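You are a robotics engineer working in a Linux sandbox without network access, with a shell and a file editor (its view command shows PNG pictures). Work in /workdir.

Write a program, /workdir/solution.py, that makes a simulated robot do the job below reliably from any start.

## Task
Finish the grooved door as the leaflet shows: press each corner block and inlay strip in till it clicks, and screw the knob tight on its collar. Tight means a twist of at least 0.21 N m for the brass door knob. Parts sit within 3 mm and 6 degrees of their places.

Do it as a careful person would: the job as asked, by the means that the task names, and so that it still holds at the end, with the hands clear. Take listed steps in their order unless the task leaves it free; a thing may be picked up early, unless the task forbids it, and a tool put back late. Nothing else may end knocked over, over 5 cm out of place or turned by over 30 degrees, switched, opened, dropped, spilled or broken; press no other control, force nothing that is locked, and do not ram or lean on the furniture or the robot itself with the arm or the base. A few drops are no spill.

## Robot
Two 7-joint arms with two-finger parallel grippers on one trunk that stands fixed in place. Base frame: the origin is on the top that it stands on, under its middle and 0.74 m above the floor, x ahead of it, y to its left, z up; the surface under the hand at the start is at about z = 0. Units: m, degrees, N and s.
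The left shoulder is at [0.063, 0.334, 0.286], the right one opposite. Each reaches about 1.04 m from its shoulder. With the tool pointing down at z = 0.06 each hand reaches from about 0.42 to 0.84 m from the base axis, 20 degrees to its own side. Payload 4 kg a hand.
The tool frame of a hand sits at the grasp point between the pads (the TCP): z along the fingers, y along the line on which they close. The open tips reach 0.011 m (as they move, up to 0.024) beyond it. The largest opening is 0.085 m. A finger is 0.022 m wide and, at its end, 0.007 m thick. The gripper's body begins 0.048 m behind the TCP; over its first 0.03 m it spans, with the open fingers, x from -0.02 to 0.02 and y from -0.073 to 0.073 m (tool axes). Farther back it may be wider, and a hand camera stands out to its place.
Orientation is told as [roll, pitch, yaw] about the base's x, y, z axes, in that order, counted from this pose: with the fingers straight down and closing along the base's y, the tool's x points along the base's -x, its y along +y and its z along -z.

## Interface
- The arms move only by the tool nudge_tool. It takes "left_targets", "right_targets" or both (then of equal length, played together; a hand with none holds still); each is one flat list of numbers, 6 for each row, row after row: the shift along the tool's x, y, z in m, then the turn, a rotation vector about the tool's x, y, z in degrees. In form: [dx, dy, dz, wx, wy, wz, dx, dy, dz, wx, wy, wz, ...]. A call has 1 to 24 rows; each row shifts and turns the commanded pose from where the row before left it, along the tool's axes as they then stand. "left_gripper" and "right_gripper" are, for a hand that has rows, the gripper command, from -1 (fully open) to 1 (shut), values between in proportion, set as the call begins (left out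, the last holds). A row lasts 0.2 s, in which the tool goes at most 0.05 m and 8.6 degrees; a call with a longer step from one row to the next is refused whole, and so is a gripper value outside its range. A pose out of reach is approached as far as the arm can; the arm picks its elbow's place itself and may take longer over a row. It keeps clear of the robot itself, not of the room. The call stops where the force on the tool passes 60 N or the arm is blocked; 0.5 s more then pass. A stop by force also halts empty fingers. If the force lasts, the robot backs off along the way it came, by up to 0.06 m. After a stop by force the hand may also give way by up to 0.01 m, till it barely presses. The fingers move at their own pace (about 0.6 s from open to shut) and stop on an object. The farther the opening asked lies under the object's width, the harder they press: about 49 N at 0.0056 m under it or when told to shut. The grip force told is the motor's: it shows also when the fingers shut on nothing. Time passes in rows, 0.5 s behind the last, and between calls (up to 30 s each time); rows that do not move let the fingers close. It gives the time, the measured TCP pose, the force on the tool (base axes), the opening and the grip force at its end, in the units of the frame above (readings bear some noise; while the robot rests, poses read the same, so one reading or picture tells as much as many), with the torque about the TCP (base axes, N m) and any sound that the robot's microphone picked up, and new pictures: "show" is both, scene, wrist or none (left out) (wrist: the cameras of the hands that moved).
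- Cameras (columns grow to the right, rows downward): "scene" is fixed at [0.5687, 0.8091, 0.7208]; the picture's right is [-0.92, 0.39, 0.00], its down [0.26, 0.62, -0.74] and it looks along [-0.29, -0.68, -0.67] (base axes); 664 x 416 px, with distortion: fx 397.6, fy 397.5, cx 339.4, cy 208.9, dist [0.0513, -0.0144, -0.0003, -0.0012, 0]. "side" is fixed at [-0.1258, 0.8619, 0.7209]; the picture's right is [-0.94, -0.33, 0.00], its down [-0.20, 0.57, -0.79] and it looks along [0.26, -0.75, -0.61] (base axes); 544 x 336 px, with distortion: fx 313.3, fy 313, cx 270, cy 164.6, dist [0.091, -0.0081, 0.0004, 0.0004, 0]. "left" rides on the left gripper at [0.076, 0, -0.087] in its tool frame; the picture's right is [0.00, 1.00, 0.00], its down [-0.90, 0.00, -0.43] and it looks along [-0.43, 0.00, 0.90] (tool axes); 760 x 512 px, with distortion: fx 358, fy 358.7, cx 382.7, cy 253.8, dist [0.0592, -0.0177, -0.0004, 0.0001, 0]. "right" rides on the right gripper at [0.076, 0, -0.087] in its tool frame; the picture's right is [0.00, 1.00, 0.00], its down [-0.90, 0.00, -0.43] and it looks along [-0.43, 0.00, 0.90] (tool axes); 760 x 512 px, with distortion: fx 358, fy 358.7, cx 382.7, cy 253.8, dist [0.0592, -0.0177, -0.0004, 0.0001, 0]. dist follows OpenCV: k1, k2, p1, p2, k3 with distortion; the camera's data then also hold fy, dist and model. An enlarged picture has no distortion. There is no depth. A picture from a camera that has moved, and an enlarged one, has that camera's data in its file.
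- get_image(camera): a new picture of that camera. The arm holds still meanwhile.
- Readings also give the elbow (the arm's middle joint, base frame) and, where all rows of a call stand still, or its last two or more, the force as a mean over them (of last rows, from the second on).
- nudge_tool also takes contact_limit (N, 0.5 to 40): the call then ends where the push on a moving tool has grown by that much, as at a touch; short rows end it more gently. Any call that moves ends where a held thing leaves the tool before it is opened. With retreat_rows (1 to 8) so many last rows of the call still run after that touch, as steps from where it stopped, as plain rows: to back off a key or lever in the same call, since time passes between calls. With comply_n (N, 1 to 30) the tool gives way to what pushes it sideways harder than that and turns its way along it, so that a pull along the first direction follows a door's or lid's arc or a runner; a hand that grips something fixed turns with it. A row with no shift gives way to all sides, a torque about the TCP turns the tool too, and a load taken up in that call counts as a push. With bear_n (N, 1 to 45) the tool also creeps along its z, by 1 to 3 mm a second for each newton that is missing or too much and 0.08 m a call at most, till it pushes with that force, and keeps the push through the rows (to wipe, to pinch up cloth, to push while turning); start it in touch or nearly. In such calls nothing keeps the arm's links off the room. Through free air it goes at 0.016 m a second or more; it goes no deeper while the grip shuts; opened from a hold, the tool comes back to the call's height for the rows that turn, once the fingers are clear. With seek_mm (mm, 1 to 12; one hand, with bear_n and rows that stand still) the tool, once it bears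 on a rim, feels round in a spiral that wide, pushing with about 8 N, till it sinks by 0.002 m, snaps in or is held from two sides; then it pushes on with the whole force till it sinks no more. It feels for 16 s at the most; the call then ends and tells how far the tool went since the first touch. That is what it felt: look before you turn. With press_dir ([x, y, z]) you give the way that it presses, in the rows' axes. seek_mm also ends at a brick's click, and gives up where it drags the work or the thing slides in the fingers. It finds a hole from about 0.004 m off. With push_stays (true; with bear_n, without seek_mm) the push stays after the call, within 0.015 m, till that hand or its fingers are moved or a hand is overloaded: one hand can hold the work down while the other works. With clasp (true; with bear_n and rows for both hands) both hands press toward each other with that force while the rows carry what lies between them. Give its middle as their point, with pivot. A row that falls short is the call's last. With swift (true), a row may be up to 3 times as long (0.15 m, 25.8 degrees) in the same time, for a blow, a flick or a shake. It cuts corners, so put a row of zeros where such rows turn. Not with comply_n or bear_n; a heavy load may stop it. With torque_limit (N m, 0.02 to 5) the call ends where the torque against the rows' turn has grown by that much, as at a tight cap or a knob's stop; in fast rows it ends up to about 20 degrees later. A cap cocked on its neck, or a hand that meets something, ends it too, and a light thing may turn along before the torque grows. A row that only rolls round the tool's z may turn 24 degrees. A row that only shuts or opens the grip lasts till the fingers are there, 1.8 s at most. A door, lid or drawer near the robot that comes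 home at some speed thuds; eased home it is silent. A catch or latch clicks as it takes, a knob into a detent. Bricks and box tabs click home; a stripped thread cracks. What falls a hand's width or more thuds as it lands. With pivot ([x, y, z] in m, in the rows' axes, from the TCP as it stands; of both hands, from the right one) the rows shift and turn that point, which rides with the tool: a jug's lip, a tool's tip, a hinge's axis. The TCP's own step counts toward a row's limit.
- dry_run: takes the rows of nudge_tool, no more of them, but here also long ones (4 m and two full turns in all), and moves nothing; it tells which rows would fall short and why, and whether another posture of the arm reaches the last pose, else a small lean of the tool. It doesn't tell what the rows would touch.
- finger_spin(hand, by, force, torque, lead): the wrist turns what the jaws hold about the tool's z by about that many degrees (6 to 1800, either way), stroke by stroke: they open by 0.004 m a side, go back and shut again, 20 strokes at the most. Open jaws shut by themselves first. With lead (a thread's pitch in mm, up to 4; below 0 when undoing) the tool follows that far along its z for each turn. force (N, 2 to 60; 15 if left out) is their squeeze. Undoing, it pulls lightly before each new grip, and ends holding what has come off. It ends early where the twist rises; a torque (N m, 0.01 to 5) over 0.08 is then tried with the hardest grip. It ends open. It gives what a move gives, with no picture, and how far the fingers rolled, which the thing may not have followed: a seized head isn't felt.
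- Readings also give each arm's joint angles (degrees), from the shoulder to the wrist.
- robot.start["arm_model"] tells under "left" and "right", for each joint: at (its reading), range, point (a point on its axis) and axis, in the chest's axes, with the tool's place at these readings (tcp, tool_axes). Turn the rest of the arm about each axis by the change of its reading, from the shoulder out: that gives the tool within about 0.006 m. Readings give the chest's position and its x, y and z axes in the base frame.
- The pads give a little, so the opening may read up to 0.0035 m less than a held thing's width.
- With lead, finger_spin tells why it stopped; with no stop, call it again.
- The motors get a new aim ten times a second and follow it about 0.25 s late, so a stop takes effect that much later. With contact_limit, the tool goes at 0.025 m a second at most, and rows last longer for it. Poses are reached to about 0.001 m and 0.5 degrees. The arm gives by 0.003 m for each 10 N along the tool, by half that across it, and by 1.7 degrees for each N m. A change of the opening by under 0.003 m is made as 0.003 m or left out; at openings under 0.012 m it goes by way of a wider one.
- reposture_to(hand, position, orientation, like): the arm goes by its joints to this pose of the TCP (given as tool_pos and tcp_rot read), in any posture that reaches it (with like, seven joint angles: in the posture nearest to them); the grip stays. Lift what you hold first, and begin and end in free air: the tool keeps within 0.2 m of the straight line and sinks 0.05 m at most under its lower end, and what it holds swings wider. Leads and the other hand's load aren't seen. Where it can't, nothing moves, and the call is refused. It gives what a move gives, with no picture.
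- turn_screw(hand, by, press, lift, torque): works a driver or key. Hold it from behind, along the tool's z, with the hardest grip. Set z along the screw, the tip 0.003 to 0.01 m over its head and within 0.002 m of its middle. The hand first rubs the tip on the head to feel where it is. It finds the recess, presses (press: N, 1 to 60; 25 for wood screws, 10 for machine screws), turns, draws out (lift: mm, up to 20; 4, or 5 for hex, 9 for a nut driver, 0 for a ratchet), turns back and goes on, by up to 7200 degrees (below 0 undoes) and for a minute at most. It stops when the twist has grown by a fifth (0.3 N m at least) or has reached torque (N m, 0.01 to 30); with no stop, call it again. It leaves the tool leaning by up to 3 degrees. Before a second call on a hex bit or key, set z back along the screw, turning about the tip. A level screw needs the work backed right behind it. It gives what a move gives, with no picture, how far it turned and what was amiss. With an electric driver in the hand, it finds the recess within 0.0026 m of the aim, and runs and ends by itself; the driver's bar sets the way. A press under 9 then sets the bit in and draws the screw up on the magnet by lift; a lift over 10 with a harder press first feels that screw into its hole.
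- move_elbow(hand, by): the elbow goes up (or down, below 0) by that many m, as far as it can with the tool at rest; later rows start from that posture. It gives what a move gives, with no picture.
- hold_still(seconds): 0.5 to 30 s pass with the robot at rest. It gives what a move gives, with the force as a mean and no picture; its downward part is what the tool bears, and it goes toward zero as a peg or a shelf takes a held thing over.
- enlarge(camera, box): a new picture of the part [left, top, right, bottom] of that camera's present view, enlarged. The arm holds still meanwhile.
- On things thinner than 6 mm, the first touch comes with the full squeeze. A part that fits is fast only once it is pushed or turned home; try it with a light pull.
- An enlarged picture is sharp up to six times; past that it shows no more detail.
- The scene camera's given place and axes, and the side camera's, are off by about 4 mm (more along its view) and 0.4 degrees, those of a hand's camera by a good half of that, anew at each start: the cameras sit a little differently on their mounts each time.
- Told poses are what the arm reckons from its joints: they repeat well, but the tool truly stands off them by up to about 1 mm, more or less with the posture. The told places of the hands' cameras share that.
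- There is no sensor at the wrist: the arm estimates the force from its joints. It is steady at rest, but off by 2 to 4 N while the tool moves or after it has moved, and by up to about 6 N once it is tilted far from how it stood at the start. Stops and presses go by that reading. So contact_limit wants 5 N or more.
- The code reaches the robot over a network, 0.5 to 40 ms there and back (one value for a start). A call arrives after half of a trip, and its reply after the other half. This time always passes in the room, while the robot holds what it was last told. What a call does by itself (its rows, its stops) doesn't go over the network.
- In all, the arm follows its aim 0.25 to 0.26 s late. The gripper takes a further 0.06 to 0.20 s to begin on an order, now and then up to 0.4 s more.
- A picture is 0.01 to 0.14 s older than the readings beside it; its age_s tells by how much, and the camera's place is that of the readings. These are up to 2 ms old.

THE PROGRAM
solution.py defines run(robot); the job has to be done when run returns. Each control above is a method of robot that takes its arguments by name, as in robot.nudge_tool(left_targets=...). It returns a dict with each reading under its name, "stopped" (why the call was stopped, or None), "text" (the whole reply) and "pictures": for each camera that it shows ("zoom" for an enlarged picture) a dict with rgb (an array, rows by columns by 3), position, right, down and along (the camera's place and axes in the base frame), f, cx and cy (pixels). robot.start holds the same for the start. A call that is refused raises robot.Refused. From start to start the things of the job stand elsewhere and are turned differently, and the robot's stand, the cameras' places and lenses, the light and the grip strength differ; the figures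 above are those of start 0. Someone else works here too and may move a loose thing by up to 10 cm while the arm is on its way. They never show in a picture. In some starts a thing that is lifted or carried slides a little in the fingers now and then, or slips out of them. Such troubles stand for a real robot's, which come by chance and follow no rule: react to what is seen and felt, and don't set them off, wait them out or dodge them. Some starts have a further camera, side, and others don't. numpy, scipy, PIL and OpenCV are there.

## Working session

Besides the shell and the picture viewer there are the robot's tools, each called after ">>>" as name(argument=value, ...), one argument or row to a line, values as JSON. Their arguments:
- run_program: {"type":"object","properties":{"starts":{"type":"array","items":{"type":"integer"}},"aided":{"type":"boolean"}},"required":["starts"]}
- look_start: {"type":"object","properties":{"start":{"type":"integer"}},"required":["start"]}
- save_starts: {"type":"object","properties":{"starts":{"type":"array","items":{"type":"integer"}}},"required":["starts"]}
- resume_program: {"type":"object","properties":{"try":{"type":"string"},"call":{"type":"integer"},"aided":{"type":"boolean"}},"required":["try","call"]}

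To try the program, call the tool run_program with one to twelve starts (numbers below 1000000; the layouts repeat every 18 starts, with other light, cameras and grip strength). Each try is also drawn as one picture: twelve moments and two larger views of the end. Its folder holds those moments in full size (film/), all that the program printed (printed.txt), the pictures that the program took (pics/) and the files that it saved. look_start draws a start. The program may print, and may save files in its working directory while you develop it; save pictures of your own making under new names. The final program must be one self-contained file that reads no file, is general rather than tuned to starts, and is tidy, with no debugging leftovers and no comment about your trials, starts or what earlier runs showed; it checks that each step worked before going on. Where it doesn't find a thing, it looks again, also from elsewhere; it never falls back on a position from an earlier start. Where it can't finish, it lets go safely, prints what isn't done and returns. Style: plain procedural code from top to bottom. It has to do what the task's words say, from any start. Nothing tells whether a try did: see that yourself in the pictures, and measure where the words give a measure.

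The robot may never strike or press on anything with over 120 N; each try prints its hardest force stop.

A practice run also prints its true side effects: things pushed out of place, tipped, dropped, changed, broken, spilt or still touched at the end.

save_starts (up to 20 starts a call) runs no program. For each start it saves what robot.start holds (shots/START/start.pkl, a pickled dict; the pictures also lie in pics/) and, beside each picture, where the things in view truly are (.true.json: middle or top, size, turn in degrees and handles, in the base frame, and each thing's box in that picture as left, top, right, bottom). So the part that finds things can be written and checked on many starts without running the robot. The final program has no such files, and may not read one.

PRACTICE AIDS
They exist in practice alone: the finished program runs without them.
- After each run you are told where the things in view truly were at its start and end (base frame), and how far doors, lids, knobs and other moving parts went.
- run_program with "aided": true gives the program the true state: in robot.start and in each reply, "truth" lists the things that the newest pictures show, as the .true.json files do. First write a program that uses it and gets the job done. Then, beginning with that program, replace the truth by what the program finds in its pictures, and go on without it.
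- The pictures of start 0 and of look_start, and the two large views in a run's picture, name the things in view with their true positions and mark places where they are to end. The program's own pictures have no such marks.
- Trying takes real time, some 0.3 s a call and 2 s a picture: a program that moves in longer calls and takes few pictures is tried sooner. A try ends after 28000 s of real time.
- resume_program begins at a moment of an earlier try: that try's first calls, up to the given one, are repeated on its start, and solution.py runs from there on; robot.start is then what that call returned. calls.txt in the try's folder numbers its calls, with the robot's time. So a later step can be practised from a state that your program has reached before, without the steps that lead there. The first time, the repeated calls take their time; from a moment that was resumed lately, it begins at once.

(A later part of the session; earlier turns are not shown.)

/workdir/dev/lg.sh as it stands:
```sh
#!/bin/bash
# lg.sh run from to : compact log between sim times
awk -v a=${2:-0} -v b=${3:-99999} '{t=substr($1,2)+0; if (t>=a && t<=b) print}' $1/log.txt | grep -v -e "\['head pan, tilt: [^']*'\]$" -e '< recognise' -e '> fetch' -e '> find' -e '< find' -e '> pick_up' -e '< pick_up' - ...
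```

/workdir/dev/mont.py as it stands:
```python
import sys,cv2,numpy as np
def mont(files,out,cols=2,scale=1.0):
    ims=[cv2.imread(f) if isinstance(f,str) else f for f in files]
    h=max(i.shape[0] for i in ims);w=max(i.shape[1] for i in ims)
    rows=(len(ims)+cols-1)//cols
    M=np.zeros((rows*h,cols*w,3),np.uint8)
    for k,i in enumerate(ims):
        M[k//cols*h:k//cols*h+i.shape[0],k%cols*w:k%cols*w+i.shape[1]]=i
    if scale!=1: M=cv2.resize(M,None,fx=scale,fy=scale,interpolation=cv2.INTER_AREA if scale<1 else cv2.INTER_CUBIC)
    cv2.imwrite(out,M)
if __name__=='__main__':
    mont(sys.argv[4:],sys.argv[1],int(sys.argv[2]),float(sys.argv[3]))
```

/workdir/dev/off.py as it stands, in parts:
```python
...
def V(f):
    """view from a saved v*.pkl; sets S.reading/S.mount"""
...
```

>>> run_program(
  starts=[210,211,212,213,214,215,216,217,218,219,220,221],
)

```text
start 210: the program ran to its end; ended at 940 s after 650 calls; force stops 0; side effects: none; picture: runs/028_start210/film.png
truly, at the start (base frame, m): knob collar middle [0.347, -0.272, 0.004], turned -128.0 degrees; corner block middle [0.13, 0.101, 0.008], turned 60.0 degrees; corner block middle [0.498, -0.058, 0.01], turned 151.0 degrees; corner block middle [0.352, -0.377, 0.008], turned 101.0 degrees; corner block middle [0.592, -0.252, 0.008], turned 25.0 degrees; long inlay strip middle [0.33, 0.41, 0.014], turned 0.0 degrees; long inlay strip middle [0.215, 0.579, 0.006], turned -20.0 degrees; short inlay strip middle [0.419, -0.263, 0.006], turned -22.0 degrees; short inlay strip middle [0.168, -0.223, 0.006], turned -103.0 degrees; brass inlay strip middle [0.261, 0.372, 0.006], turned 6.0 degrees; brass door knob middle [0.263, -0.217, 0.015], turned -95.0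 degrees; short strip board middle [0.363, -0.114, 0.006], turned -88.0 degrees; grooved laminate door middle [0.33, 0.15, 0.018], turned -90.0 degrees; leaflet middle [0.594, 0.259, 0.133], turned -96.0 degrees
truly, at the end (base frame, m): knob collar middle [0.33, -0.01, 0.022], turned -128.0 degrees; corner block middle [0.262, 0.03, 0.02], turned 0.0 degrees; corner block middle [0.398, 0.03, 0.02], turned 180.0 degrees; corner block middle [0.262, 0.27, 0.02], turned -90.0 degrees; corner block middle [0.398, 0.27, 0.02], turned 90.0 degrees; long inlay strip middle [0.398, 0.15, 0.02], turned -90.0 degrees; long inlay strip middle [0.262, 0.15, 0.02], turned 90.0 degrees; short inlay strip middle [0.33, 0.27, 0.02], turned -90.0 degrees; short inlay strip middle [0.33, 0.03, 0.02], turned -90.0 degrees; brass inlay strip middle [0.33, 0.15, 0.02], turned -90.0 degrees; brass door knob middle [0.33, -0.01, 0.041], turned -73.0 degrees; long strip board middle [0.33, 0.455, 0.006], turned -90.0 degrees; short strip board middle [0.363, -0.114, 0.006], turned -88.0 degrees
The door is finished.

start 211: the program ran to its end; ended at 839 s after 630 calls; force stops 0; side effects: none; picture: runs/028_start211/film.png
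truly, at the start (base frame, m): knob collar middle [0.111, -0.219, 0.004], turned 39.0 degrees; corner block middle [0.528, -0.164, 0.008], turned -134.0 degrees; corner block middle [0.455, -0.115, 0.014], turned -90.0 degrees; corner block middle [0.478, -0.014, 0.008], turned 34.0 degrees; corner block middle [0.357, -0.073, 0.009], turned -170.0 degrees; long inlay strip middle [0.381, 0.4, 0.014], turned 5.0 degrees; long inlay strip middle [0.185, 0.611, 0.006], turned 165.0 degrees; short inlay strip middle [0.298, -0.3, 0.006], turned -135.0 degrees; short inlay strip middle [0.469, -0.237, 0.006], turned -86.0 degrees; brass inlay strip middle [0.373, 0.49, 0.014], turned 5.0 degrees; brass door knob middle [0.38, -0.304, 0.015], turned -126.0 degrees; leaflet middle [0.614, 0.15, 0.133], turned -90.0 degrees; grooved laminate door middle [0.33, 0.15, 0.018], turned -90.0 degrees; short strip board middle [0.348, -0.142, 0.006], turned -90.0 degrees; long strip board middle [0.377, 0.445, 0.006], turned -85.0 degrees
truly, at the end (base frame, m): knob collar middle [0.33, -0.009, 0.022], turned 38.0 degrees; corner block middle [0.262, 0.271, 0.02], turned -90.0 degrees; corner block middle [0.398, 0.271, 0.02], turned -90.0 degrees; corner block middle [0.398, 0.031, 0.02], turned 90.0 degrees; corner block middle [0.262, 0.031, 0.02], turned 90.0 degrees; long inlay strip middle [0.398, 0.151, 0.02], turned -90.0 degrees; long inlay strip middle [0.262, 0.151, 0.02], turned -90.0 degrees; short inlay strip middle [0.33, 0.271, 0.02], turned 90.0 degrees; short inlay strip middle [0.33, 0.031, 0.02], turned 90.0 degrees; brass inlay strip middle [0.33, 0.151, 0.02], turned -90.0 degrees; brass door knob middle [0.33, -0.009, 0.041], turned -62.0 degrees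; short strip board middle [0.347, -0.142, 0.006], turned -90.0 degrees; long strip board middle [0.377, 0.445, 0.006], turned -85.0 degrees
The door is finished.

start 212: the program ran to its end; ended at 880 s after 636 calls; force stops 0; side effects: none; picture: runs/028_start212/film.png
truly, at the start (base frame, m): knob collar middle [0.179, -0.316, 0.004], turned -138.0 degrees; corner block middle [0.088, -0.036, 0.008], turned -62.0 degrees; corner block middle [0.584, -0.349, 0.008], turned -61.0 degrees; corner block middle [0.116, 0.018, 0.008], turned 100.0 degrees; corner block middle [0.609, -0.217, 0.008], turned -116.0 degrees; long inlay strip middle [0.283, 0.274, 0.006], turned -2.0 degrees; long inlay strip middle [0.33, 0.355, 0.014], turned 0.0 degrees; short inlay strip middle [0.388, -0.454, 0.006], turned 146.0 degrees; short inlay strip middle [0.462, -0.073, 0.006], turned -4.0 degrees; brass inlay strip middle [0.309, 0.523, 0.006], turned 79.0 degrees; brass door knob middle [0.583, -0.288, 0.015], turned -125.0 degrees; leaflet middle [0.613, 0.056, 0.133], turned -95.0 degrees; short strip board middle [0.348, -0.243, 0.006], turned -90.0 degrees; grooved laminate door middle [0.33, 0.05, 0.018], turned -90.0 degrees
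truly, at the end (base frame, m): knob collar middle [0.33, -0.11, 0.022], turned -168.0 degrees; corner block middle [0.398, 0.17, 0.02], turned 90.0 degrees; corner block middle [0.262, 0.17, 0.02], turned 0.0 degrees; corner block middle [0.262, -0.07, 0.02], turned -180.0 degrees; corner block middle [0.398, -0.07, 0.02], turned -90.0 degrees; long inlay strip middle [0.398, 0.05, 0.02], turned 90.0 degrees; long inlay strip middle [0.262, 0.05, 0.02], turned -90.0 degrees; short inlay strip middle [0.33, 0.17, 0.02], turned 90.0 degrees; short inlay strip middle [0.33, -0.07, 0.02], turned 90.0 degrees; brass inlay strip middle [0.33, 0.05, 0.02], turned 90.0 degrees; brass door knob middle [0.33, -0.11, 0.041], turned -84.0 degrees; short strip board middle [0.348, -0.243, 0.006], turned -90.0 degrees; long strip board middle [0.33, 0.354, 0.006], turned -90.0 degrees
Mishap: the collar is no longer where it was.
The door is finished.

start 213: the program ran to its end; ended at 1177 s after 800 calls; force stops 0; side effects: none; picture: runs/028_start213/film.png
truly, at the start (base frame, m): knob collar middle [0.591, -0.173, 0.004], turned 36.0 degrees; corner block middle [0.055, -0.213, 0.008], turned 106.0 degrees; corner block middle [0.193, -0.296, 0.008], turned 133.0 degrees; corner block middle [0.501, -0.168, 0.008], turned -135.0 degrees; corner block middle [0.368, -0.359, 0.008], turned -141.0 degrees; long inlay strip middle [0.473, 0.229, 0.006], turned -92.0 degrees; long inlay strip middle [0.303, 0.39, 0.014], turned -6.0 degrees; short inlay strip middle [0.452, -0.369, 0.006], turned -163.0 degrees; short inlay strip middle [0.152, -0.012, 0.006], turned -148.0 degrees; brass inlay strip middle [0.349, 0.566, 0.006], turned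 105.0 degrees; brass door knob middle [0.066, -0.115, 0.015], turned -147.0 degrees; grooved laminate door middle [0.33, 0.1, 0.018], turned -90.0 degrees; short strip board middle [0.348, -0.193, 0.006], turned -90.0 degrees; leaflet middle [0.618, 0.142, 0.133], turned -89.0 degrees
truly, at the end (base frame, m): knob collar middle [0.33, -0.061, 0.022], turned 95.0 degrees; corner block middle [0.262, -0.02, 0.02], turned 180.0 degrees; corner block middle [0.398, 0.219, 0.02], turned 180.0 degrees; corner block middle [0.398, -0.021, 0.02], turned -90.0 degrees; corner block middle [0.262, 0.22, 0.02], turned 0.0 degrees; long inlay strip middle [0.398, 0.099, 0.02], turned 90.0 degrees; long inlay strip middle [0.262, 0.1, 0.02], turned -90.0 degrees; short inlay strip middle [0.33, -0.02, 0.02], turned 90.0 degrees; short inlay strip middle [0.33, 0.22, 0.02], turned -90.0 degrees; brass inlay strip middle [0.33, 0.1, 0.02], turned -90.0 degrees; brass door knob middle [0.33, -0.06, 0.041], turned -105.0 degrees; short strip board middle [0.348, -0.193, 0.006], turned -90.0 degrees; long strip board middle [0.303, 0.39, 0.006], turned -96.0 degrees
Mishap: the right hand was stopped on its way.
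Mishap: the block can be neither gripped nor slid.
Mishap: the right hand was stopped on its way.
Mishap: the left hand was stopped on its way.
Mishap: the fingers did not close properly on the short strip.
The door is finished.

start 214: the program ran to its end; ended at 920 s after 667 calls; force stops 0; side effects: none; picture: runs/028_start214/film.png
truly, at the start (base frame, m): knob collar middle [0.428, -0.021, 0.004], turned 174.0 degrees; corner block middle [0.116, -0.239, 0.008], turned 72.0 degrees; corner block middle [0.436, 0.041, 0.008], turned -79.0 degrees; corner block middle [0.294, -0.299, 0.008], turned -163.0 degrees; corner block middle [0.182, -0.35, 0.008], turned -46.0 degrees; long inlay strip middle [0.321, 0.349, 0.014], turned -6.0 degrees; long inlay strip middle [0.325, 0.393, 0.014], turned -6.0 degrees; short inlay strip middle [0.481, -0.205, 0.006], turned 17.0 degrees; short inlay strip middle [0.019, -0.221, 0.006], turned 128.0 degrees; brass inlay strip middle [0.276, 0.572, 0.006], turned 176.0 degrees; brass door knob middle [0.555, -0.261, 0.015], turned 38.0 degrees; leaflet middle [0.569, 0.084, 0.133], turned -92.0 degrees; grooved laminate door middle [0.28, 0.1, 0.018], turned -90.0 degrees; short strip board middle [0.298, -0.192, 0.006], turned -90.0 degrees; long strip board middle [0.325, 0.393, 0.006], turned -96.0 degrees
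truly, at the end (base frame, m): knob collar middle [0.28, -0.061, 0.022], turned 173.0 degrees; corner block middle [0.212, -0.02, 0.02], turned 90.0 degrees; corner block middle [0.348, -0.02, 0.02], turned -90.0 degrees; corner block middle [0.348, 0.22, 0.02], turned -180.0 degrees; corner block middle [0.212, 0.22, 0.02], turned -90.0 degrees; long inlay strip middle [0.348, 0.1, 0.02], turned -90.0 degrees; long inlay strip middle [0.212, 0.1, 0.02], turned -90.0 degrees; short inlay strip middle [0.28, -0.02, 0.02], turned 90.0 degrees; short inlay strip middle [0.28, 0.22, 0.02], turned 90.0 degrees; brass inlay strip middle [0.28, 0.1, 0.02], turned -90.0 degrees; brass door knob middle [0.28, -0.06, 0.041], turned 81.0 degrees; short strip board middle [0.298, -0.192, 0.006], turned -90.0 degrees; long strip board middle [0.325, 0.393, 0.006], turned -96.0 degrees
Mishap: the fingers did not close properly on the short strip.
The door is finished.

start 215: the program ran to its end; ended at 2532 s after 1294 calls; force stops 0; side effects: none; picture: runs/028_start215/film.png
truly, at the start (base frame, m): knob collar middle [0.57, -0.258, 0.004], turned 78.0 degrees; corner block middle [0.155, 0.071, 0.008], turned -55.0 degrees; corner block middle [0.517, -0.194, 0.008], turned 175.0 degrees; corner block middle [0.538, -0.136, 0.008], turned 3.0 degrees; corner block middle [0.201, -0.378, 0.008], turned -123.0 degrees; long inlay strip middle [0.403, 0.377, 0.006], turned -179.0 degrees; long inlay strip middle [0.33, 0.455, 0.014], turned 0.0 degrees; short inlay strip middle [0.133, -0.079, 0.006], turned 152.0 degrees; short inlay strip middle [0.328, -0.361, 0.006], turned -16.0 degrees; brass inlay strip middle [0.224, 0.612, 0.006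], turned 123.0 degrees; brass door knob middle [0.216, -0.246, 0.015], turned 63.0 degrees; leaflet middle [0.618, 0.118, 0.133], turned -91.0 degrees; short strip board middle [0.348, -0.143, 0.006], turned -90.0 degrees; grooved laminate door middle [0.33, 0.15, 0.018], turned -90.0 degrees
truly, at the end (base frame, m): knob collar middle [0.331, -0.01, 0.022], turned 139.0 degrees; corner block middle [0.263, 0.029, 0.02], turned 0.0 degrees; corner block middle [0.397, 0.27, 0.02], turned -90.0 degrees; corner block middle [0.399, 0.03, 0.02], turned 0.0 degrees; corner block middle [0.261, 0.269, 0.02], turned -180.0 degrees; long inlay strip middle [0.398, 0.15, 0.02], turned 90.0 degrees; long inlay strip middle [0.262, 0.149, 0.02], turned 90.0 degrees; short inlay strip middle [0.331, 0.03, 0.02], turned -90.0 degrees; short inlay strip middle [0.329, 0.27, 0.02], turned 90.0 degrees; brass inlay strip middle [0.33, 0.15, 0.02], turned 90.0 degrees; brass door knob middle [0.331, -0.01, 0.041], turned 122.0 degrees; long strip board middle [0.33, 0.454, 0.006], turned -90.0 degrees; short strip board middle [0.348, -0.143, 0.006], turned -90.0 degrees
Mishap: no long strip was found.
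Mishap: no long strip was found.
Mishap: no long strip was found.
Mishap: no long strip was found.
Mishap: no long strip was found.
Mishap: no long strip was found.
Mishap: no long strip was found.
Mishap: the long strip is not in its seat.
Mishap: the brass strip is no longer where it was.
The door is finished.

start 216: the program ran to its end; ended at 1110 s after 764 calls; force stops 0; side effects: none; picture: runs/028_start216/film.png
truly, at the start (base frame, m): knob collar middle [0.092, -0.224, 0.004], turned -107.0 degrees; corner block middle [0.125, -0.425, 0.008], turned 88.0 degrees; corner block middle [0.422, -0.094, 0.008], turned 166.0 degrees; corner block middle [0.418, -0.139, 0.008], turned -172.0 degrees; corner block middle [0.344, -0.225, 0.009], turned -172.0 degrees; long inlay strip middle [0.28, 0.26, 0.014], turned 0.0 degrees; long inlay strip middle [0.32, 0.231, 0.006], turned -180.0 degrees; short inlay strip middle [0.389, -0.469, 0.006], turned 32.0 degrees; short inlay strip middle [0.263, -0.532, 0.006], turned 60.0 degrees; brass inlay strip middle [0.277, 0.485, 0.006], turned -88.0 degrees; brass door knob middle [0.306, -0.463, 0.015], turned -176.0 degrees; leaflet middle [0.573, 0.039, 0.133], turned -90.0 degrees; grooved laminate door middle [0.28, 0.0, 0.018], turned -90.0 degrees; short strip board middle [0.307, -0.287, 0.006], turned -93.0 degrees
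truly, at the end (base frame, m): knob collar middle [0.279, -0.16, 0.022], turned -167.0 degrees; corner block middle [0.348, 0.12, 0.02], turned 0.0 degrees; corner block middle [0.347, -0.12, 0.02], turned 180.0 degrees; corner block middle [0.212, 0.121, 0.02], turned 0.0 degrees; corner block middle [0.211, -0.119, 0.02], turned -90.0 degrees; long inlay strip middle [0.212, 0.001, 0.02], turned -90.0 degrees; long inlay strip middle [0.348, 0.0, 0.02], turned 90.0 degrees; short inlay strip middle [0.279, -0.12, 0.02], turned 90.0 degrees; short inlay strip middle [0.28, 0.12, 0.02], turned 90.0 degrees; brass inlay strip middle [0.28, 0.0, 0.02], turned 90.0 degrees; brass door knob middle [0.279, -0.16, 0.041], turned -70.0 degrees; short strip board middle [0.307, -0.287, 0.006], turned -93.0 degrees; long strip board middle [0.28, 0.305, 0.006], turned -90.0 degrees
Mishap: the fingers did not close properly on the block.
Mishap: the right hand was stopped on its way.
Mishap: the block is no longer where it was.
Mishap: no clear way for the left arm.
The door is finished.

start 217: the program ran to its end; ended at 815 s after 614 calls; force stops 0; side effects: none; picture: runs/028_start217/film.png
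truly, at the start (base frame, m): knob collar middle [0.123, -0.221, 0.004], turned -75.0 degrees; corner block middle [0.647, -0.115, 0.008], turned -179.0 degrees; corner block middle [0.479, 0.039, 0.008], turned 11.0 degrees; corner block middle [0.57, -0.14, 0.008], turned 12.0 degrees; corner block middle [0.339, -0.235, 0.008], turned 140.0 degrees; long inlay strip middle [0.379, 0.393, 0.014], turned 3.0 degrees; long inlay strip middle [0.377, 0.438, 0.014], turned 3.0 degrees; short inlay strip middle [0.281, -0.102, 0.014], turned -87.0 degrees; short inlay strip middle [0.397, -0.297, 0.006], turned 105.0 degrees; brass inlay strip middle [0.24, 0.605, 0.006], turned -86.0 degrees; brass door knob middle [0.479, -0.236, 0.015], turned -157.0 degrees; leaflet middle [0.614, 0.15, 0.133], turned -90.0 degrees; short strip board middle [0.345, -0.131, 0.006], turned -87.0 degrees; grooved laminate door middle [0.33, 0.15, 0.018], turned -90.0 degrees
truly, at the end (base frame, m): knob collar middle [0.331, -0.01, 0.022], turned -162.0 degrees; corner block middle [0.262, 0.27, 0.02], turned -90.0 degrees; corner block middle [0.398, 0.03, 0.02], turned 0.0 degrees; corner block middle [0.398, 0.27, 0.02], turned 0.0 degrees; corner block middle [0.262, 0.03, 0.02], turned 90.0 degrees; long inlay strip middle [0.398, 0.15, 0.02], turned 90.0 degrees; long inlay strip middle [0.262, 0.15, 0.02], turned -90.0 degrees; short inlay strip middle [0.33, 0.03, 0.02], turned -90.0 degrees; short inlay strip middle [0.33, 0.27, 0.02], turned 90.0 degrees; brass inlay strip middle [0.33, 0.15, 0.02], turned -90.0 degrees; brass door knob middle [0.33, -0.01, 0.041], turned -153.0 degrees; short strip board middle [0.345, -0.131, 0.006], turned -87.0 degrees; long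 strip board middle [0.376, 0.438, 0.006], turned -87.0 degrees
Mishap: the block slipped out of the fingers.
The door is finished.

start 218: the program ran to its end; ended at 935 s after 676 calls; force stops 0; side effects: none; picture: runs/028_start218/film.png
truly, at the start (base frame, m): knob collar middle [0.515, -0.217, 0.004], turned -17.0 degrees; corner block middle [0.504, -0.271, 0.008], turned 34.0 degrees; corner block middle [0.596, -0.192, 0.008], turned -8.0 degrees; corner block middle [0.212, -0.315, 0.008], turned -56.0 degrees; corner block middle [0.313, -0.275, 0.008], turned 55.0 degrees; long inlay strip middle [0.292, 0.392, 0.014], turned 6.0 degrees; long inlay strip middle [0.287, 0.437, 0.014], turned 6.0 degrees; short inlay strip middle [0.085, -0.184, 0.006], turned 90.0 degrees; short inlay strip middle [0.394, -0.314, 0.006], turned 29.0 degrees; brass inlay strip middle [0.311, 0.59, 0.006], turned -26.0 degrees; brass door knob middle [0.284, -0.375, 0.015], turned -144.0 degrees; leaflet middle [0.615, 0.052, 0.133], turned -92.0 degrees; grooved laminate door middle [0.33, 0.15, 0.018], turned -90.0 degrees; short strip board middle [0.348, -0.142, 0.006], turned -90.0 degrees
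truly, at the end (base frame, m): knob collar middle [0.33, -0.01, 0.022], turned 44.0 degrees; corner block middle [0.398, 0.27, 0.02], turned 90.0 degrees; corner block middle [0.398, 0.03, 0.02], turned 0.0 degrees; corner block middle [0.262, 0.27, 0.02], turned -90.0 degrees; corner block middle [0.262, 0.03, 0.02], turned 180.0 degrees; long inlay strip middle [0.398, 0.15, 0.02], turned -90.0 degrees; long inlay strip middle [0.262, 0.15, 0.02], turned -90.0 degrees; short inlay strip middle [0.33, 0.03, 0.02], turned 90.0 degrees; short inlay strip middle [0.33, 0.27, 0.02], turned 90.0 degrees; brass inlay strip middle [0.33, 0.15, 0.02], turned 90.0 degrees; brass door knob middle [0.33, -0.01, 0.041], turned -132.0 degrees; long strip board middle [0.287, 0.437, 0.006], turned -84.0 degrees; short strip board middle [0.348, -0.142, 0.006], turned -90.0 degrees
The door is finished.

start 219: the program ran to its end; ended at 1248 s after 832 calls; force stops 0; side effects: none; picture: runs/028_start219/film.png
truly, at the start (base frame, m): knob collar middle [0.119, -0.21, 0.004], turned -115.0 degrees; corner block middle [0.467, -0.398, 0.008], turned 4.0 degrees; corner block middle [0.443, 0.037, 0.008], turned 38.0 degrees; corner block middle [0.345, -0.388, 0.008], turned -42.0 degrees; corner block middle [0.289, -0.418, 0.008], turned -49.0 degrees; long inlay strip middle [0.132, 0.215, 0.006], turned 1.0 degrees; long inlay strip middle [0.263, 0.299, 0.014], turned 1.0 degrees; short inlay strip middle [0.213, -0.493, 0.006], turned 82.0 degrees; short inlay strip middle [0.574, -0.229, 0.006], turned 101.0 degrees; brass inlay strip middle [0.32, 0.447, 0.006], turned -38.0 degrees; brass door knob middle [0.506, -0.318, 0.015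], turned 22.0 degrees; leaflet middle [0.578, 0.046, 0.133], turned -90.0 degrees; short strip board middle [0.298, -0.292, 0.006], turned -90.0 degrees; grooved laminate door middle [0.28, 0.0, 0.018], turned -90.0 degrees
truly, at the end (base frame, m): knob collar middle [0.28, -0.161, 0.022], turned -85.0 degrees; corner block middle [0.348, 0.12, 0.02], turned 90.0 degrees; corner block middle [0.347, -0.12, 0.02], turned 90.0 degrees; corner block middle [0.212, 0.12, 0.02], turned 180.0 degrees; corner block middle [0.211, -0.12, 0.02], turned 0.0 degrees; long inlay strip middle [0.348, 0.0, 0.02], turned -90.0 degrees; long inlay strip middle [0.212, 0.0, 0.02], turned -90.0 degrees; short inlay strip middle [0.279, -0.12, 0.02], turned 90.0 degrees; short inlay strip middle [0.28, 0.12, 0.02], turned 90.0 degrees; brass inlay strip middle [0.28, 0.0, 0.02], turned 90.0 degrees; brass door knob middle [0.279, -0.16, 0.041], turned 33.0 degrees; short strip board middle [0.298, -0.292, 0.006], turned -90.0 degrees; long strip board middle [0.263, 0.299, 0.006], turned -89.0 degrees
Mishap: the fingers did not close properly on the block.
Mishap: the right hand was stopped on its way.
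Mishap: the right hand was stopped on its way.
Mishap: the block was not made out in the hand.
The door is finished.

start 220: the program ran to its end; ended at 940 s after 677 calls; force stops 0; side effects: none; picture: runs/028_start220/film.png
truly, at the start (base frame, m): knob collar middle [0.63, -0.236, 0.004], turned 33.0 degrees; corner block middle [0.165, -0.353, 0.008], turned -85.0 degrees; corner block middle [0.534, -0.294, 0.008], turned 0.0 degrees; corner block middle [0.159, -0.29, 0.008], turned -57.0 degrees; corner block middle [0.617, -0.21, 0.009], turned 32.0 degrees; long inlay strip middle [0.298, 0.274, 0.006], turned 180.0 degrees; long inlay strip middle [0.33, 0.355, 0.014], turned 0.0 degrees; short inlay strip middle [0.366, -0.17, 0.008], turned -90.0 degrees; short inlay strip middle [0.291, -0.387, 0.006], turned 61.0 degrees; brass inlay strip middle [0.292, 0.508, 0.006], turned -164.0 degrees; brass door knob middle [0.461, -0.414, 0.015], turned 161.0 degrees; grooved laminate door middle [0.33, 0.05, 0.018], turned -90.0 degrees; leaflet middle [0.59, 0.09, 0.133], turned -97.0 degrees; short strip board middle [0.348, -0.243, 0.006], turned -90.0 degrees
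truly, at the end (base frame, m): knob collar middle [0.33, -0.11, 0.022], turned 63.0 degrees; corner block middle [0.262, 0.17, 0.02], turned 90.0 degrees; corner block middle [0.398, 0.17, 0.02], turned 0.0 degrees; corner block middle [0.262, -0.07, 0.02], turned 0.0 degrees; corner block middle [0.398, -0.07, 0.02], turned 0.0 degrees; long inlay strip middle [0.398, 0.05, 0.02], turned 90.0 degrees; long inlay strip middle [0.262, 0.05, 0.02], turned -90.0 degrees; short inlay strip middle [0.33, -0.07, 0.02], turned 90.0 degrees; short inlay strip middle [0.33, 0.17, 0.02], turned -90.0 degrees; brass inlay strip middle [0.33, 0.05, 0.02], turned 90.0 degrees; brass door knob middle [0.33, -0.11, 0.041], turned -129.0 degrees; short strip board middle [0.347, -0.242, 0.006], turned -90.0 degrees; long strip board middle [0.33, 0.355, 0.006], turned -90.0 degrees
The door is finished.

start 221: the program ran to its end; ended at 2981 s after 1063 calls; force stops 0; side effects: none; picture: runs/028_start221/film.png
truly, at the start (base frame, m): knob collar middle [0.255, -0.317, 0.004], turned -134.0 degrees; corner block middle [0.387, -0.266, 0.008], turned 41.0 degrees; corner block middle [0.317, -0.233, 0.008], turned -51.0 degrees; corner block middle [0.488, -0.034, 0.008], turned -82.0 degrees; corner block middle [0.476, 0.027, 0.008], turned -69.0 degrees; long inlay strip middle [0.377, 0.604, 0.006], turned -12.0 degrees; long inlay strip middle [0.306, 0.441, 0.014], turned 4.0 degrees; short inlay strip middle [0.089, -0.157, 0.006], turned 119.0 degrees; short inlay strip middle [0.103, -0.015, 0.006], turned -15.0 degrees; brass inlay strip middle [0.303, 0.486, 0.014], turned 4.0 degrees; brass door knob middle [0.449, -0.342, 0.015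], turned 124.0 degrees; leaflet middle [0.622, 0.153, 0.133], turned -90.0 degrees; grooved laminate door middle [0.33, 0.15, 0.018], turned -90.0 degrees; short strip board middle [0.348, -0.143, 0.006], turned -90.0 degrees
truly, at the end (base frame, m): knob collar middle [0.255, -0.317, 0.004], turned -134.0 degrees; corner block middle [0.398, 0.27, 0.02], turned 0.0 degrees; corner block middle [0.43, -0.057, 0.017], turned 92.0 degrees; corner block middle [0.261, 0.03, 0.02], turned -90.0 degrees; corner block middle [0.397, 0.03, 0.02], turned -90.0 degrees; long inlay strip middle [0.377, 0.604, 0.006], turned -12.0 degrees; long inlay strip middle [0.306, 0.441, 0.014], turned 4.0 degrees; short inlay strip middle [0.089, -0.157, 0.006], turned 119.0 degrees; short inlay strip middle [0.103, -0.015, 0.006], turned -15.0 degrees; brass inlay strip middle [0.303, 0.486, 0.014], turned 4.0 degrees; brass door knob middle [0.449, -0.342, 0.015], turned 124.0 degrees; long strip board middle [0.306, 0.441, 0.006], turned -86.0 degrees; short strip board middle [0.347, -0.143, 0.006], turned -90.0 degrees
Mishap: the right hand was stopped on its way.
Mishap: no block was found.
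Mishap: no block was found.
Mishap: no block was found.
Mishap: no block was found.
Mishap: no block was found.
Mishap: no block was found.
Mishap: no block was found.
Mishap: no block was found.
Mishap: no block was found.
Mishap: no block was found.
Mishap: no block was found.
Mishap: no block was found.
Not done: block, long strip, long strip, short strip, short strip, brass strip, collar, knob.
```

```bash
cd /workdir; grep -n TROUBLE runs/028_start221/log.txt | head -3; W=200 dev/lg.sh runs/028_start221 200 700 | head -70
```

```text
75:[175 #129]  X move_through TROUBLE the right hand was stopped on its way
138:[626 #299]   X plan_route TROUBLE no clear way for the right arm
147:[671 #317]  X find TROUBLE no block was found
[210 #143] < examine -> False {block P([320.9 -46.3 7. ]|[0. 0. 0.]) } v41 (cpu 12.2)
[229 #147] < examine -> False {block P([236.9 -26.8 12. ]|[0. 0. 0.]) } v43 (cpu 12.8)
[229 #147] > survey
[279 #167] < take_posture left [-34.8139 9.531 28.4 97.754 -11.8375 79.8642 129.6414] -> None 
[281 #168] < take_posture left [-75.3278 7.9621 14.2 100.0081 -12.1749 80.0285 128.5827] -> None 
[284 #169] < take_posture left [-115.8418 6.3931 0. 102.2621 -12.5124 80.1927 127.5241] -> None 
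[327 #180] < take_posture right [ -4.9864 3.7143 -0.7333 121.0512 -1.4905 60.2353 -52.9132] -> None 
[331 #181] < take_posture right [ -28.8728 0.5285 -22.8667 120.5025 0.119 68.3705 -109.8265] -> None 
[334 #182] < take_posture right [ -52.7593 -2.6572 -45. 119.9537 1.7285 76.5058 -166.7397] -> None 
[337 #184] < take_posture right [ -9.8569 -4.5599 -28.5333 121.8569 5.4104 75.2625 -155.8426] -> None 
[339 #185] < take_posture right [ 30.3862 -6.5198 -14.2667 123.8138 8.8208 73.9249 -144.5852] -> None 
[342 #186] < take_posture right [ 70.6292 -8.4798 0. 125.7707 12.2312 72.5874 -133.3278] -> None 
[401 #206] < survey -> None P([329.7 150.1 0. ]|[-0. 0. -0.2]) boards 2 long strip[0.378 0.604] knob[ 0.448 -0.342] long strip[0.308 0.445] collar[ 0.256 -0.316] brass strip[0.306 0.484] block[ 0.386 
[434 #209] < examine -> False {block P([428.1 -57. 0. ]|[0. 0. 0.]) } v67 (cpu 4.2)
[446 #213] < examine -> True {block P([ 387.1 -266.1 0.1]|[ 0.1 0.2 40.9]) } v68 (cpu 1.7)
[446 #213] < plan_grasp -> {hand=right joints=[-12. 30. -30. 125. 28. 32. 2.] cost=1.8010 gap=0.0481 load={block grip=P([-0. -0. 31.6]|[180. 0. 0.])} opening=0.0380}
[456 #221] < feel_towards -> 0.0008 P([ 387. -265.3 31.8]|[180. 0.3 41.1]) F[1.3, -0.2, 1.8] w0.0375 
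[458 #223] < close_on -> None P([ 387.4 -265.9 31.8]|[-179.7 0.2 40.8]) F[0.8, 0.2, 2.1] w0.024 
[460 #226] < see_load -> P([ 387.2 -266.2 57.6]|[-0.2 0. 40.8]) grip change [ 0.24 0.52 0.33 -0.62 -0.2 0.16] share 0.90 n 102 v70 
[465 #227] > insert
[465 #228] < see_load -> P([398.5 270.6 87.4]|[ 0. -0.7 -0.2]) grip change [-0.02 -0.02 -0.07 -0.07 -0.09 0.03] share 0.92 n 102 v71 
[465 #229] < see_door -> P([329.4 150.1 0.2]|[-0.1 -0.1 -0.2]) share 0.81 n 276 v72 
[465 #229] < aim -> P([397.9 269.7 43.6]|[-179.5 0.3 -0.2]) to go [-0.68 1.51 75.36 -0.14 -0.62 0.03] 
[467 #231] < feel_towards -> 0.0007 P([398.5 269.9 53.3]|[-179.5 0.7 -0.2]) F[1.3, -1.3, 2.0] w0.024 
[470 #236] < see_load -> P([398.1 269.8 22.7]|[-0.1 -0. -0.1]) grip change [ 0.08 -0. 0.13 0.02 0.07 -0.02] share 0.94 n 102 v73 
[470 #237] < see_door -> P([329.3 149.9 0.5]|[-0. 0.1 -0.2]) share 0.80 n 107 v74 
[470 #237] < aim -> P([397.8 269.5 43.8]|[-179.5 0.4 -0.2]) to go [-0.24 0.25 10.39 0.13 -0.09 0.09] 
[473 #239] < feel_towards -> 0.0030 P([398. 270. 45.]|[-179.5 0.3 -0.5]) F[1.0, -1.1, 5.7] w0.024 
[475 #241] > press_home
[479 #244] < feel_towards -> 0.0043 P([398.3 270.1 53. ]|[-179.9 0.1 -0.6]) F[-0.2, -2.4, 6.6] w0.0 
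[481 #245] nudge {'bear_n': 25} P([398.5 271.1 53. ]|[-179.5 -0.3 -0.3]) F[-2.6, -8.8, 24.6] w0.0 T [-0.23, 0.25, 0.15]
[482 #246] ! nudge_tool: ['heard: snap']
[482 #246] nudge {'bear_n': 35} P([399.1 272.1 51.7]|[-179.4 -0.2 -0.3]) F[-5.3, -11.0, 34.4] w0.0 T [-0.35, 0.28, -0.01]
[484 #248] > fit_part block P([-68. 120. 12.]|[0. 0. 0.])
[484 #248] > survey
[577 #286] < take_posture right [ 8.4763 -28.3315 0. 132.8487 -0.7657 70.5366 8.5363] -> None 
[605 #290] < take_posture right [ 24.0079 3.3542 -9.6513 99.9618 5.918 65.0297 -16.9395] -> None 
[608 #291] < take_posture right [ 79.1703 -0.8402 -19.6132 121.4261 0.0189 68.4521 -65.5307] -> None 
[610 #292] < take_posture right [ 102.3775 -4.9703 -24.8066 126.4035 -0.9218 64.5259 -104.4428] -> None 
[613 #293] < take_posture right [ 125.5848 -9.1005 -30. 131.3808 -1.8624 60.5998 -143.3549] -> None 
[626 #299] X plan_route TROUBLE no clear way for the right arm
[626 #299] > back_off
[653 #310] < take_posture left [-29.1611 5.8278 2.4667 118.1691 -5.9802 58.0703 115.0447] -> None 
[656 #311] < take_posture left [ 25.6777 0.1556 1.2333 124.4383 -5.7603 57.4405 115.0893] -> None 
[660 #312] < take_posture left [ 80.5166 -5.5165 0. 130.7074 -5.5405 56.8108 115.134 ] -> None 
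[664 #314] < take_posture left [ 18.2041 -2.5638 -2.1333 129.3286 -8.5136 57.8957 122.2026] -> None 
[667 #315] < take_posture left [-40.4918 0.3723 -1.0667 128.0572 -11.1271 58.8913 128.8053] -> None 
[671 #316] < take_posture left [-99.1877 3.3085 0. 126.7858 -13.7407 59.887 135.4079] -> None 
[671 #317] < survey -> None P([329.7 150.1 0. ]|[ 0. 0. -0.]) boards 2 knob[ 0.449 -0.341] long strip[0.304 0.441] long strip[0.376 0.603] brass strip[0.306 0.484] collar[ 0.257 -0.317] short strip[ 0
[671 #317] X find TROUBLE no block was found
[671 #317] > back_off
```

```bash
cd /workdir; grep -n TROUBLE runs/028_start215/log.txt | head -12;  W=200 dev/lg.sh runs/028_start215 0 50 | head;  W=200 dev/lg.sh runs/028_start215 230 800 | head -80
```

```text
197:[579 #361]  X find TROUBLE no long strip was found
209:[719 #418]   X plan_route TROUBLE no clear way for the right arm
217:[756 #423]  X find TROUBLE no long strip was found
228:[873 #469]   X plan_route TROUBLE no clear way for the right arm
245:[963 #496]  X find TROUBLE no long strip was found
259:[1155 #566]  X find TROUBLE no long strip was found
274:[1230 #596]  X find TROUBLE no long strip was found
289:[1392 #665]  X find TROUBLE no long strip was found
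305:[1614 #735]  X find TROUBLE no long strip was found
328:[1770 #796]   X plan_route TROUBLE no clear way for the right arm
330:[1777 #797]   X plan_route TROUBLE no clear way for the right arm
377:[1914 #859]   X missed_seat TROUBLE the long strip is not in its seat
[0 #1] < calibrate_camera left -> None [ 0.01 1.09 -4.07 0. -0. -0. ] 
[0 #2] < calibrate_camera right -> None [ 0.37 -0.04 2.72 0. 0. 0. ] 
[0 #6] > survey
[36 #21] < take_posture right [ -9.716 11.8358 -25.75 105.857 5.4823 62.5192 1.7625] -> None 
[39 #22] < take_posture right [24.868 11.0715 0. 92.014 -1.5354 72.1383 17.4251] -> None 
[43 #27] < survey -> None P([328.4 151.4 -0. ]|[-0. -0. -0.1]) boards 2 knob[ 0.216 -0.246] collar[ 0.567 -0.256] brass strip[0.223 0.612] long strip[0.402 0.378] block[ 0.199 -0.378] block[0.157 0.07
[43 #27] > fit_part block P([ 68. -120. 12.]|[0. 0. 0.])
[230 #193] < see_load -> P([262.1 269.4 22.7]|[ 0.4 -0.1 0.4]) grip change [-0.06 -0.02 -0.02 -0.03 0.02 0.03] share 0.87 n 103 v51 
[230 #194] < see_door -> P([331.1 150.7 0.8]|[ 0.4 -0.2 0. ]) share 0.88 n 138 v52 
[230 #194] < aim -> P([277.3 270. 48.5]|[-179.1 29.6 -0. ]) to go [ 5.28 -0.88 7.6 0.25 0.1 0.28] 
[233 #199] < see_load -> P([263.1 270.5 23.1]|[ 0.4 -0.2 -0.1]) grip change [-0.02 0.01 -0.01 0.02 0.01 -0.02] share 0.85 n 103 v53 
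[233 #200] < see_door -> P([330.4 150.6 0. ]|[ 0.4 -0.3 0.1]) share 0.86 n 138 v54 
[233 #200] < aim -> P([276.4 269.8 47.5]|[-179.2 29.5 0. ]) to go [ 4.3 0.22 9.71 -0.09 0.09 -0.2 ] 
[238 #205] < feel_towards -> 0.0029 P([276.9 270.1 48.9]|[-179.2 29.6 -0.2]) F[-0.2, -0.1, -1.2] w0.024 
[240 #207] > press_home
[246 #210] < feel_towards -> 0.0049 P([262. 271.3 53.6]|[180. 0.1 0.1]) F[-1.1, -2.4, -0.2] w0.0 
[247 #211] ! nudge_tool: ['heard: snap']
[247 #211] nudge {'bear_n': 25} P([262. 271.3 52.5]|[180. 0. 0.1]) F[-5.0, -13.8, 23.8] w0.0 T [0.05, 0.01, 0.18]
[249 #213] > fit_part long strip P([68. 0. 12.]|[ 0. 0. 90.])
[256 #216] < examine -> True {long strip P([402.7 368.3 6.4]|[-91.1 -0.1 0.9]) } v55 
[256 #216] < plan_grasp -> {hand=left joints=[ 13. 35. 30. 113. -29. 39. -146.] cost=6.2464 gap=0.0504 load={long strip grip=P([63.7 -8. 19.9]|[ 90. 0. -180.])} opening=0.0300}
[264 #222] < feel_towards -> 0.0011 P([466.6 378.7 27.4]|[-178.7 0.7 -179.4]) F[-1.8, -1.0, 1.1] w0.0299 
[266 #224] < close_on -> None P([466.6 378.6 27.5]|[-178.7 0.7 -179.4]) F[-1.7, -1.0, 0.5] w0.016 
[268 #227] < see_load -> P([402.1 368.1 64.6]|[-90.3 0. 0.7]) grip change [-0.24 -0.66 0.9 0.71 0.24 0.73] share 0.74 n 48 v57 
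[268 #227] < plan_handover -> {giving={hand=left joints=[ 88. 23. 15. 121. 21. 14. -136.] cost=1.2246 gap=0.0528} taking={hand=right joints=[ -2. 47. 0. 95. -39. 91. 64.] cost=0.2681 gap=0.0461} load=
[268 #227] > hand_over
[277 #230] < take_posture right [ -7.508 27.4902 -7. 107.9612 -18.5486 71.4413 30.8571] -> None 
[279 #231] < take_posture right [ -2.416 47.2804 0. 95.3225 -39.4972 91.0826 64.3141] -> None 
[280 #233] < see_load -> P([280.1 -71.7 119.6]|[ -64. 0.3 -138.3]) grip change [-0.03 0.35 -0.07 -0.62 0.29 0.17] share 0.79 n 69 v58 
[281 #235] < see_load -> P([280.2 -72.2 119.7]|[ -64.4 0.3 -138.3]) grip change [ 0.17 0.11 0.34 -0.44 0.03 -0.02] share 0.82 n 54 v59 
[283 #236] < feel_towards -> 0.0005 P([315.2 -79.2 133.7]|[-115.4 -0.4 41.7]) F[1.3, 0.4, 1.0] w0.0281 
[285 #238] < close_on -> None P([315.1 -79.5 133.6]|[-115.4 -0.4 41.6]) F[1.6, 0.4, 0.6] w0.0121 
[288 #241] < see_load -> P([279.9 -72.2 119.7]|[ -64.8 0.5 -138. ]) grip change [ 0.01 -0.44 -0.09 -0.36 -0.28 0.26] share 0.85 n 49 v60 
[297 #243] > insert
[297 #244] < see_load -> P([398.4 151.2 87.2]|[ 0.8 0.8 -89.6]) grip change [-0.06 0.16 0.16 0.47 0.75 0.06] share 0.90 n 49 v61 
[297 #244] < see_door -> P([329.5 150.3 0.7]|[0.4 0.2 0.2]) share 0.80 n 294 v61 
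[297 #244] < aim -> P([397.9 172. 43.9]|[-179.5 0.1 90. ]) to go [-0.97 -0.9 74.94 1.01 -0.4 0.22] 
[300 #246] < feel_towards -> 0.0006 P([398.4 172.1 58. ]|[-179.6 0.2 90.3]) F[1.4, -1.7, -1.3] w0.0121 
[301 #248] < see_load -> P([397.7 150.3 26.1]|[ 0. 0.4 -89.9]) grip change [-0.04 0.08 -0.23 0.34 0.18 -0.02] share 0.93 n 49 v62 
[301 #248] < see_door -> P([329.9 150. 0.5]|[0.3 0.1 0.3]) share 0.93 n 102 v62 
[301 #248] < aim -> P([398.3 171.9 44. ]|[-179.3 0.4 90. ]) to go [ 0.07 0.43 13.79 0.13 -0.08 -0.14] 
[303 #249] < feel_towards -> 0.0031 P([398.7 171.9 45.9]|[-179.5 0.4 90. ]) F[-0.3, -3.9, 5.7] w0.0121 
[305 #251] > press_home
[309 #254] < feel_towards -> 0.0049 P([398.4 149.6 53.6]|[-180. 0.1 90. ]) F[-1.0, -3.2, 0.6] w0.0 
[310 #255] ! nudge_tool: ['heard: snap']
[310 #255] nudge {'bear_n': 25} P([398.3 149.4 52.6]|[179.9 0. 90. ]) F[-6.4, -11.2, 24.6] w0.0 T [0.12, 0.28, 0.07]
[313 #257] > fit_part long strip P([-68. 0. 12.]|[ 0. 0. 90.])
[320 #261] < examine -> False {long strip P([329.8 456.9 6. ]|[0. 0. 0.]) } v63 
[320 #261] > search_near [0.3298 0.4569 0.014 ]
[326 #267] < examine -> False {long strip P([329.6 453.8 6. ]|[0. 0. 0.]) } v66 
[326 #267] > search_near [0.3296 0.4538 0.014 ]
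[335 #273] < examine -> False {long strip P([330.3 455.1 6. ]|[0. 0. 0.]) } v69 
[337 #275] < examine -> False {long strip P([260. 352.2 0. ]|[ 0. 0. 177.5]) } v70 
[337 #275] > survey
[372 #294] < take_posture right [ 6.0013 -12.4771 4.9 114.4054 -2.5698 74.7856 43.5946] -> None 
[375 #295] < take_posture right [-23.6974 -20.3543 0. 120.0108 -4.9395 79.1712 76.8892] -> None 
[390 #297] < take_posture right [ 12.4296 -15.9844 -1.2727 121.0264 -1.5034 78.6564 32.3847] -> None 
[393 #298] < take_posture right [ 46.4593 -11.6689 -4.2455 121.9529 1.6933 78.3128 -11.4307] -> None 
[396 #299] < take_posture right [ 80.4889 -7.3533 -7.2182 122.8793 4.8899 77.9691 -55.246 ] -> None 
[398 #300] < take_posture right [104.0267 -3.9278 -11.1091 120.7888 9.3506 73.8631 -90.0158] -> None 
[401 #301] < take_posture right [ 127.5644 -0.5023 -15. 118.6982 13.8113 69.7571 -124.7856] -> None 
[416 #307] < take_posture right [ 58.8402 13.4077 -21.0456 96.0946 6.84 82.9649 143.7833] -> None 
[418 #308] < take_posture right [ 98.7805 -5.6846 -20.3911 120.5892 4.7801 84.1298 142.0666] -> None 
[421 #309] < take_posture right [140.3977 -13.7382 -15. 128.9397 -12.1522 77.2341 150.0248] -> None 
[434 #313] < take_posture left [-41.1506 7.6874 36.6 118.4813 -4.9512 57.6628 -31.6912] -> None 
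[437 #314] < take_posture left [-69.8012 6.1748 18.3 114.5626 -0.1024 62.4256 -76.2825] -> None 
[440 #315] < take_posture left [ -98.4518 4.6621 0. 110.6439 4.7464 67.1884 -120.8737] -> None 
[452 #321] < take_posture left [ -4.9782 15.2562 -19.2085 98.4859 10.3248 65.4598 37.9287] -> None 
[455 #322] < take_posture left [ 44.8957 -0.854 -9.6042 113.695 2.4904 67.0477 67.7588] -> None 
[458 #323] < take_posture left [ 94.7695 -16.9643 0. 128.9041 -5.3441 68.6356 97.5889] -> None 
[491 #330] < take_posture left [-30.0876 14.4155 21.7 107.0964 -15.9143 65.8005 -62.6009] -> None 
[494 #331] < take_posture left [-85.4751 -15.0689 -15. 137.4927 1.0714 55.5009 -72.1019] -> None 
[527 #346] < take_posture right [-18.6684 -17.807 -5.0745 120.0718 -12.9519 66.3977 46.7036] -> None 
[529 #347] < take_posture right [-47.4805 -23.2783 -15. 139.8673 -11.5005 60.3168 60.702 ] -> None 
[532 #349] < take_posture right [ -3.0665 -14.9879 -8.8667 134.623 -8.8099 58.9551 76.2944] -> None 
[534 #350] < take_posture right [ 37.9671 -7.2759 -4.4333 129.4459 -7.2198 58.0101 94.2888] -> None 
[537 #351] < take_posture right [ 79.0006 0.4362 0. 124.2689 -5.6297 57.0652 112.2832] -> None 
[540 #354] < survey -> None P([331.4 149.8 0. ]|[ 0. 0. -0.1]) boards 2 knob[ 0.215 -0.244] brass strip[0.224 0.612] collar[ 0.57 -0.257] short strip[ 0.134 -0.078] short strip[ 0.328 -0.36 ] (cpu 60.
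[571 #357] < examine -> False {long strip P([271.7 150.1 12. ]|[ 0. 0. 90.]) } v100 
[575 #359] < examine -> False {long strip P([329. 456.4 6. ]|[0. 0. 0.]) } v101 
[579 #361] < examine -> False {long strip P([396.5 23.9 12. ]|[ 0. 0. 90.]) } v102 
[579 #361] X find TROUBLE no long strip was found
[579 #361] > back_off
[581 #362] > fit_part long strip P([-68. 0. 12.]|[ 0. 0. 90.])
[581 #362] > survey
[608 #378] < take_posture right [ 16.5991 -25.7872 15. 125.7566 -6.4794 71.2143 59.0807] -> None 
[622 #380] < take_posture right [ 21.9433 -19.4341 11.4922 129.0467 -4.5415 70.1572 44.924 ] -> None 
```

```bash
cd /workdir; cat > /tmp/a.py <<'E'
exec(open('/workdir/dev/off.py').read())
ims=[]
for f in ('runs/028_start215/v063.pkl','runs/028_start215/v066.pkl','runs/028_start215/v069.pkl','runs/028_start221/v067.pkl'):
    v=V(f); ims.append(np.ascontiguousarray(v.rgb[...,::-1]).astype(np.uint8)); print(v.eye, v.rgb.shape)
ims=[cv2.resize(i,(760,512)) for i in ims]
cv2.imwrite('/tmp/o.png',np.vstack([np.hstack(ims[:2]),np.hstack(ims[2:])]))
E
python3 /tmp/a.py; grep -n -B4 -e "v6[369] *$" -e "v6[369] (" runs/028_start215/log.txt | grep -e recognise -e examine | cut -c1-200;  grep -n -B3 -e "v67" runs/028_start221/log.txt | cut -c1-200; grep -n "examine" runs/028_start221/log.txt | cut -c1-160 | tail -40
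```

```text
[0.3293 0.5274 0.2116] (511, 760, 3)
[0.3294 0.5254 0.2113] (511, 760, 3)
[0.3287 0.5267 0.2114] (511, 760, 3)
[ 0.376  -0.1088  0.2021] (511, 760, 3)
156-[320 #261]  < recognise -> {pose=P([332.6 447.8  18. ]|[-90.2   0.   -0.3]) share=0.3907 count=102 kind=long strip}  
157:[320 #261]  < examine -> False {kind=long strip pose=P([329.8 456.9   6. ]|[0. 0. 0.]) merit=0.9168} v63 
159-[326 #267]  < recognise -> {pose=P([332.4 447.8  17.9]|[-89.6  -0.2  -0.2]) share=0.3968 count=102 kind=long strip}  
160:[326 #267]  < examine -> False {kind=long strip pose=P([329.6 453.8   6. ]|[0. 0. 0.]) merit=0.8109} v66 
162-[335 #273]  < recognise -> {pose=P([332.6 447.9  17.8]|[-90.1   0.1  -0.3]) share=0.4036 count=102 kind=long strip}  
163:[335 #273]  < examine -> False {kind=long strip pose=P([330.3 455.1   6. ]|[0. 0. 0.]) merit=0.6733} v69 
104-[401 #206]  < survey -> None P([329.7 150.1   0. ]|[-0.   0.  -0.2]) boards 2 long strip[0.378 0.604] knob[ 0.448 -0.342] long strip[0.308 0.445] collar[ 0.256 -0.316] brass strip[0.306 0.484] blo
105-[434 #209]  < recognise -> {pose=P([439.2 -58.5  11.9]|[ 88.8  -0.6 -97.7]) share=0.2610 count=137 kind=block}  (cpu 2.7)
106-[434 #209]  < recognise -> {pose=P([407.3 -57.2  15.1]|[90.3 -0.  94. ]) share=0.2497 count=124 kind=knob}  (cpu 1.2)
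107:[434 #209]  < examine -> False {kind=block pose=P([428.1 -57.    0. ]|[0. 0. 0.]) merit=0.5374} v67 (cpu 4.2)
10:[51 #27]  < examine -> True {kind=block pose=P([476.1  26.9   0.1]|[ 0.1  0.1 21.3]) merit=1.0000} v17 (cpu 1.6)
35:[91 #66]  < examine -> True {kind=block pose=P([487.6 -33.8   0.1]|[ 0.1 -0.1  7.8]) merit=1.0000} v24 (cpu 1.7)
68:[161 #116]  < examine -> True {kind=block pose=P([ 317.1 -232.9    0.1]|[ 0.1  0.2 38.7]) merit=1.0000} v33 (cpu 1.6)
83:[192 #139]  < examine -> False {kind=block pose=P([426.9 -56.5   0. ]|[0. 0. 0.]) merit=0.7028} v39 (cpu 11.5)
88:[210 #143]  < examine -> False {kind=block pose=P([320.9 -46.3   7. ]|[0. 0. 0.]) merit=0.4836} v41 (cpu 12.2)
93:[229 #147]  < examine -> False {kind=block pose=P([236.9 -26.8  12. ]|[0. 0. 0.]) merit=0.4832} v43 (cpu 12.8)
107:[434 #209]  < examine -> False {kind=block pose=P([428.1 -57.    0. ]|[0. 0. 0.]) merit=0.5374} v67 (cpu 4.2)
110:[446 #213]  < examine -> True {kind=block pose=P([ 387.1 -266.1    0.1]|[ 0.1  0.2 40.9]) merit=1.0000} v68 (cpu 1.7)
217:[1539 #595]  < examine -> True {kind=knob pose=P([ 448.8 -341.9    0.1]|[ 0.2  0.3 61.2]) merit=1.0000} v206 (cpu 2.6)
235:[1670 #640]  < examine -> True {kind=knob pose=P([ 449.1 -342.1    0.1]|[-0.4  0.2 59.4]) merit=1.0000} v223 (cpu 2.6)
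256:[1877 #711]  < examine -> True {kind=knob pose=P([ 448.5 -341.8    0.1]|[ 0.1  0.2 -1.7]) merit=1.0000} v250 (cpu 2.7)
383:[2765 #988]  < examine -> True {kind=knob pose=P([ 448.8 -341.8    0.2]|[ 0.1  0.3 28.9]) merit=1.0000} v344 (cpu 2.9)
413:[2975 #1061]  < examine -> True {kind=knob pose=P([ 448.3 -341.3    0.1]|[0.2 0.4 0.5]) merit=1.0000} v371 (cpu 2.9)
```

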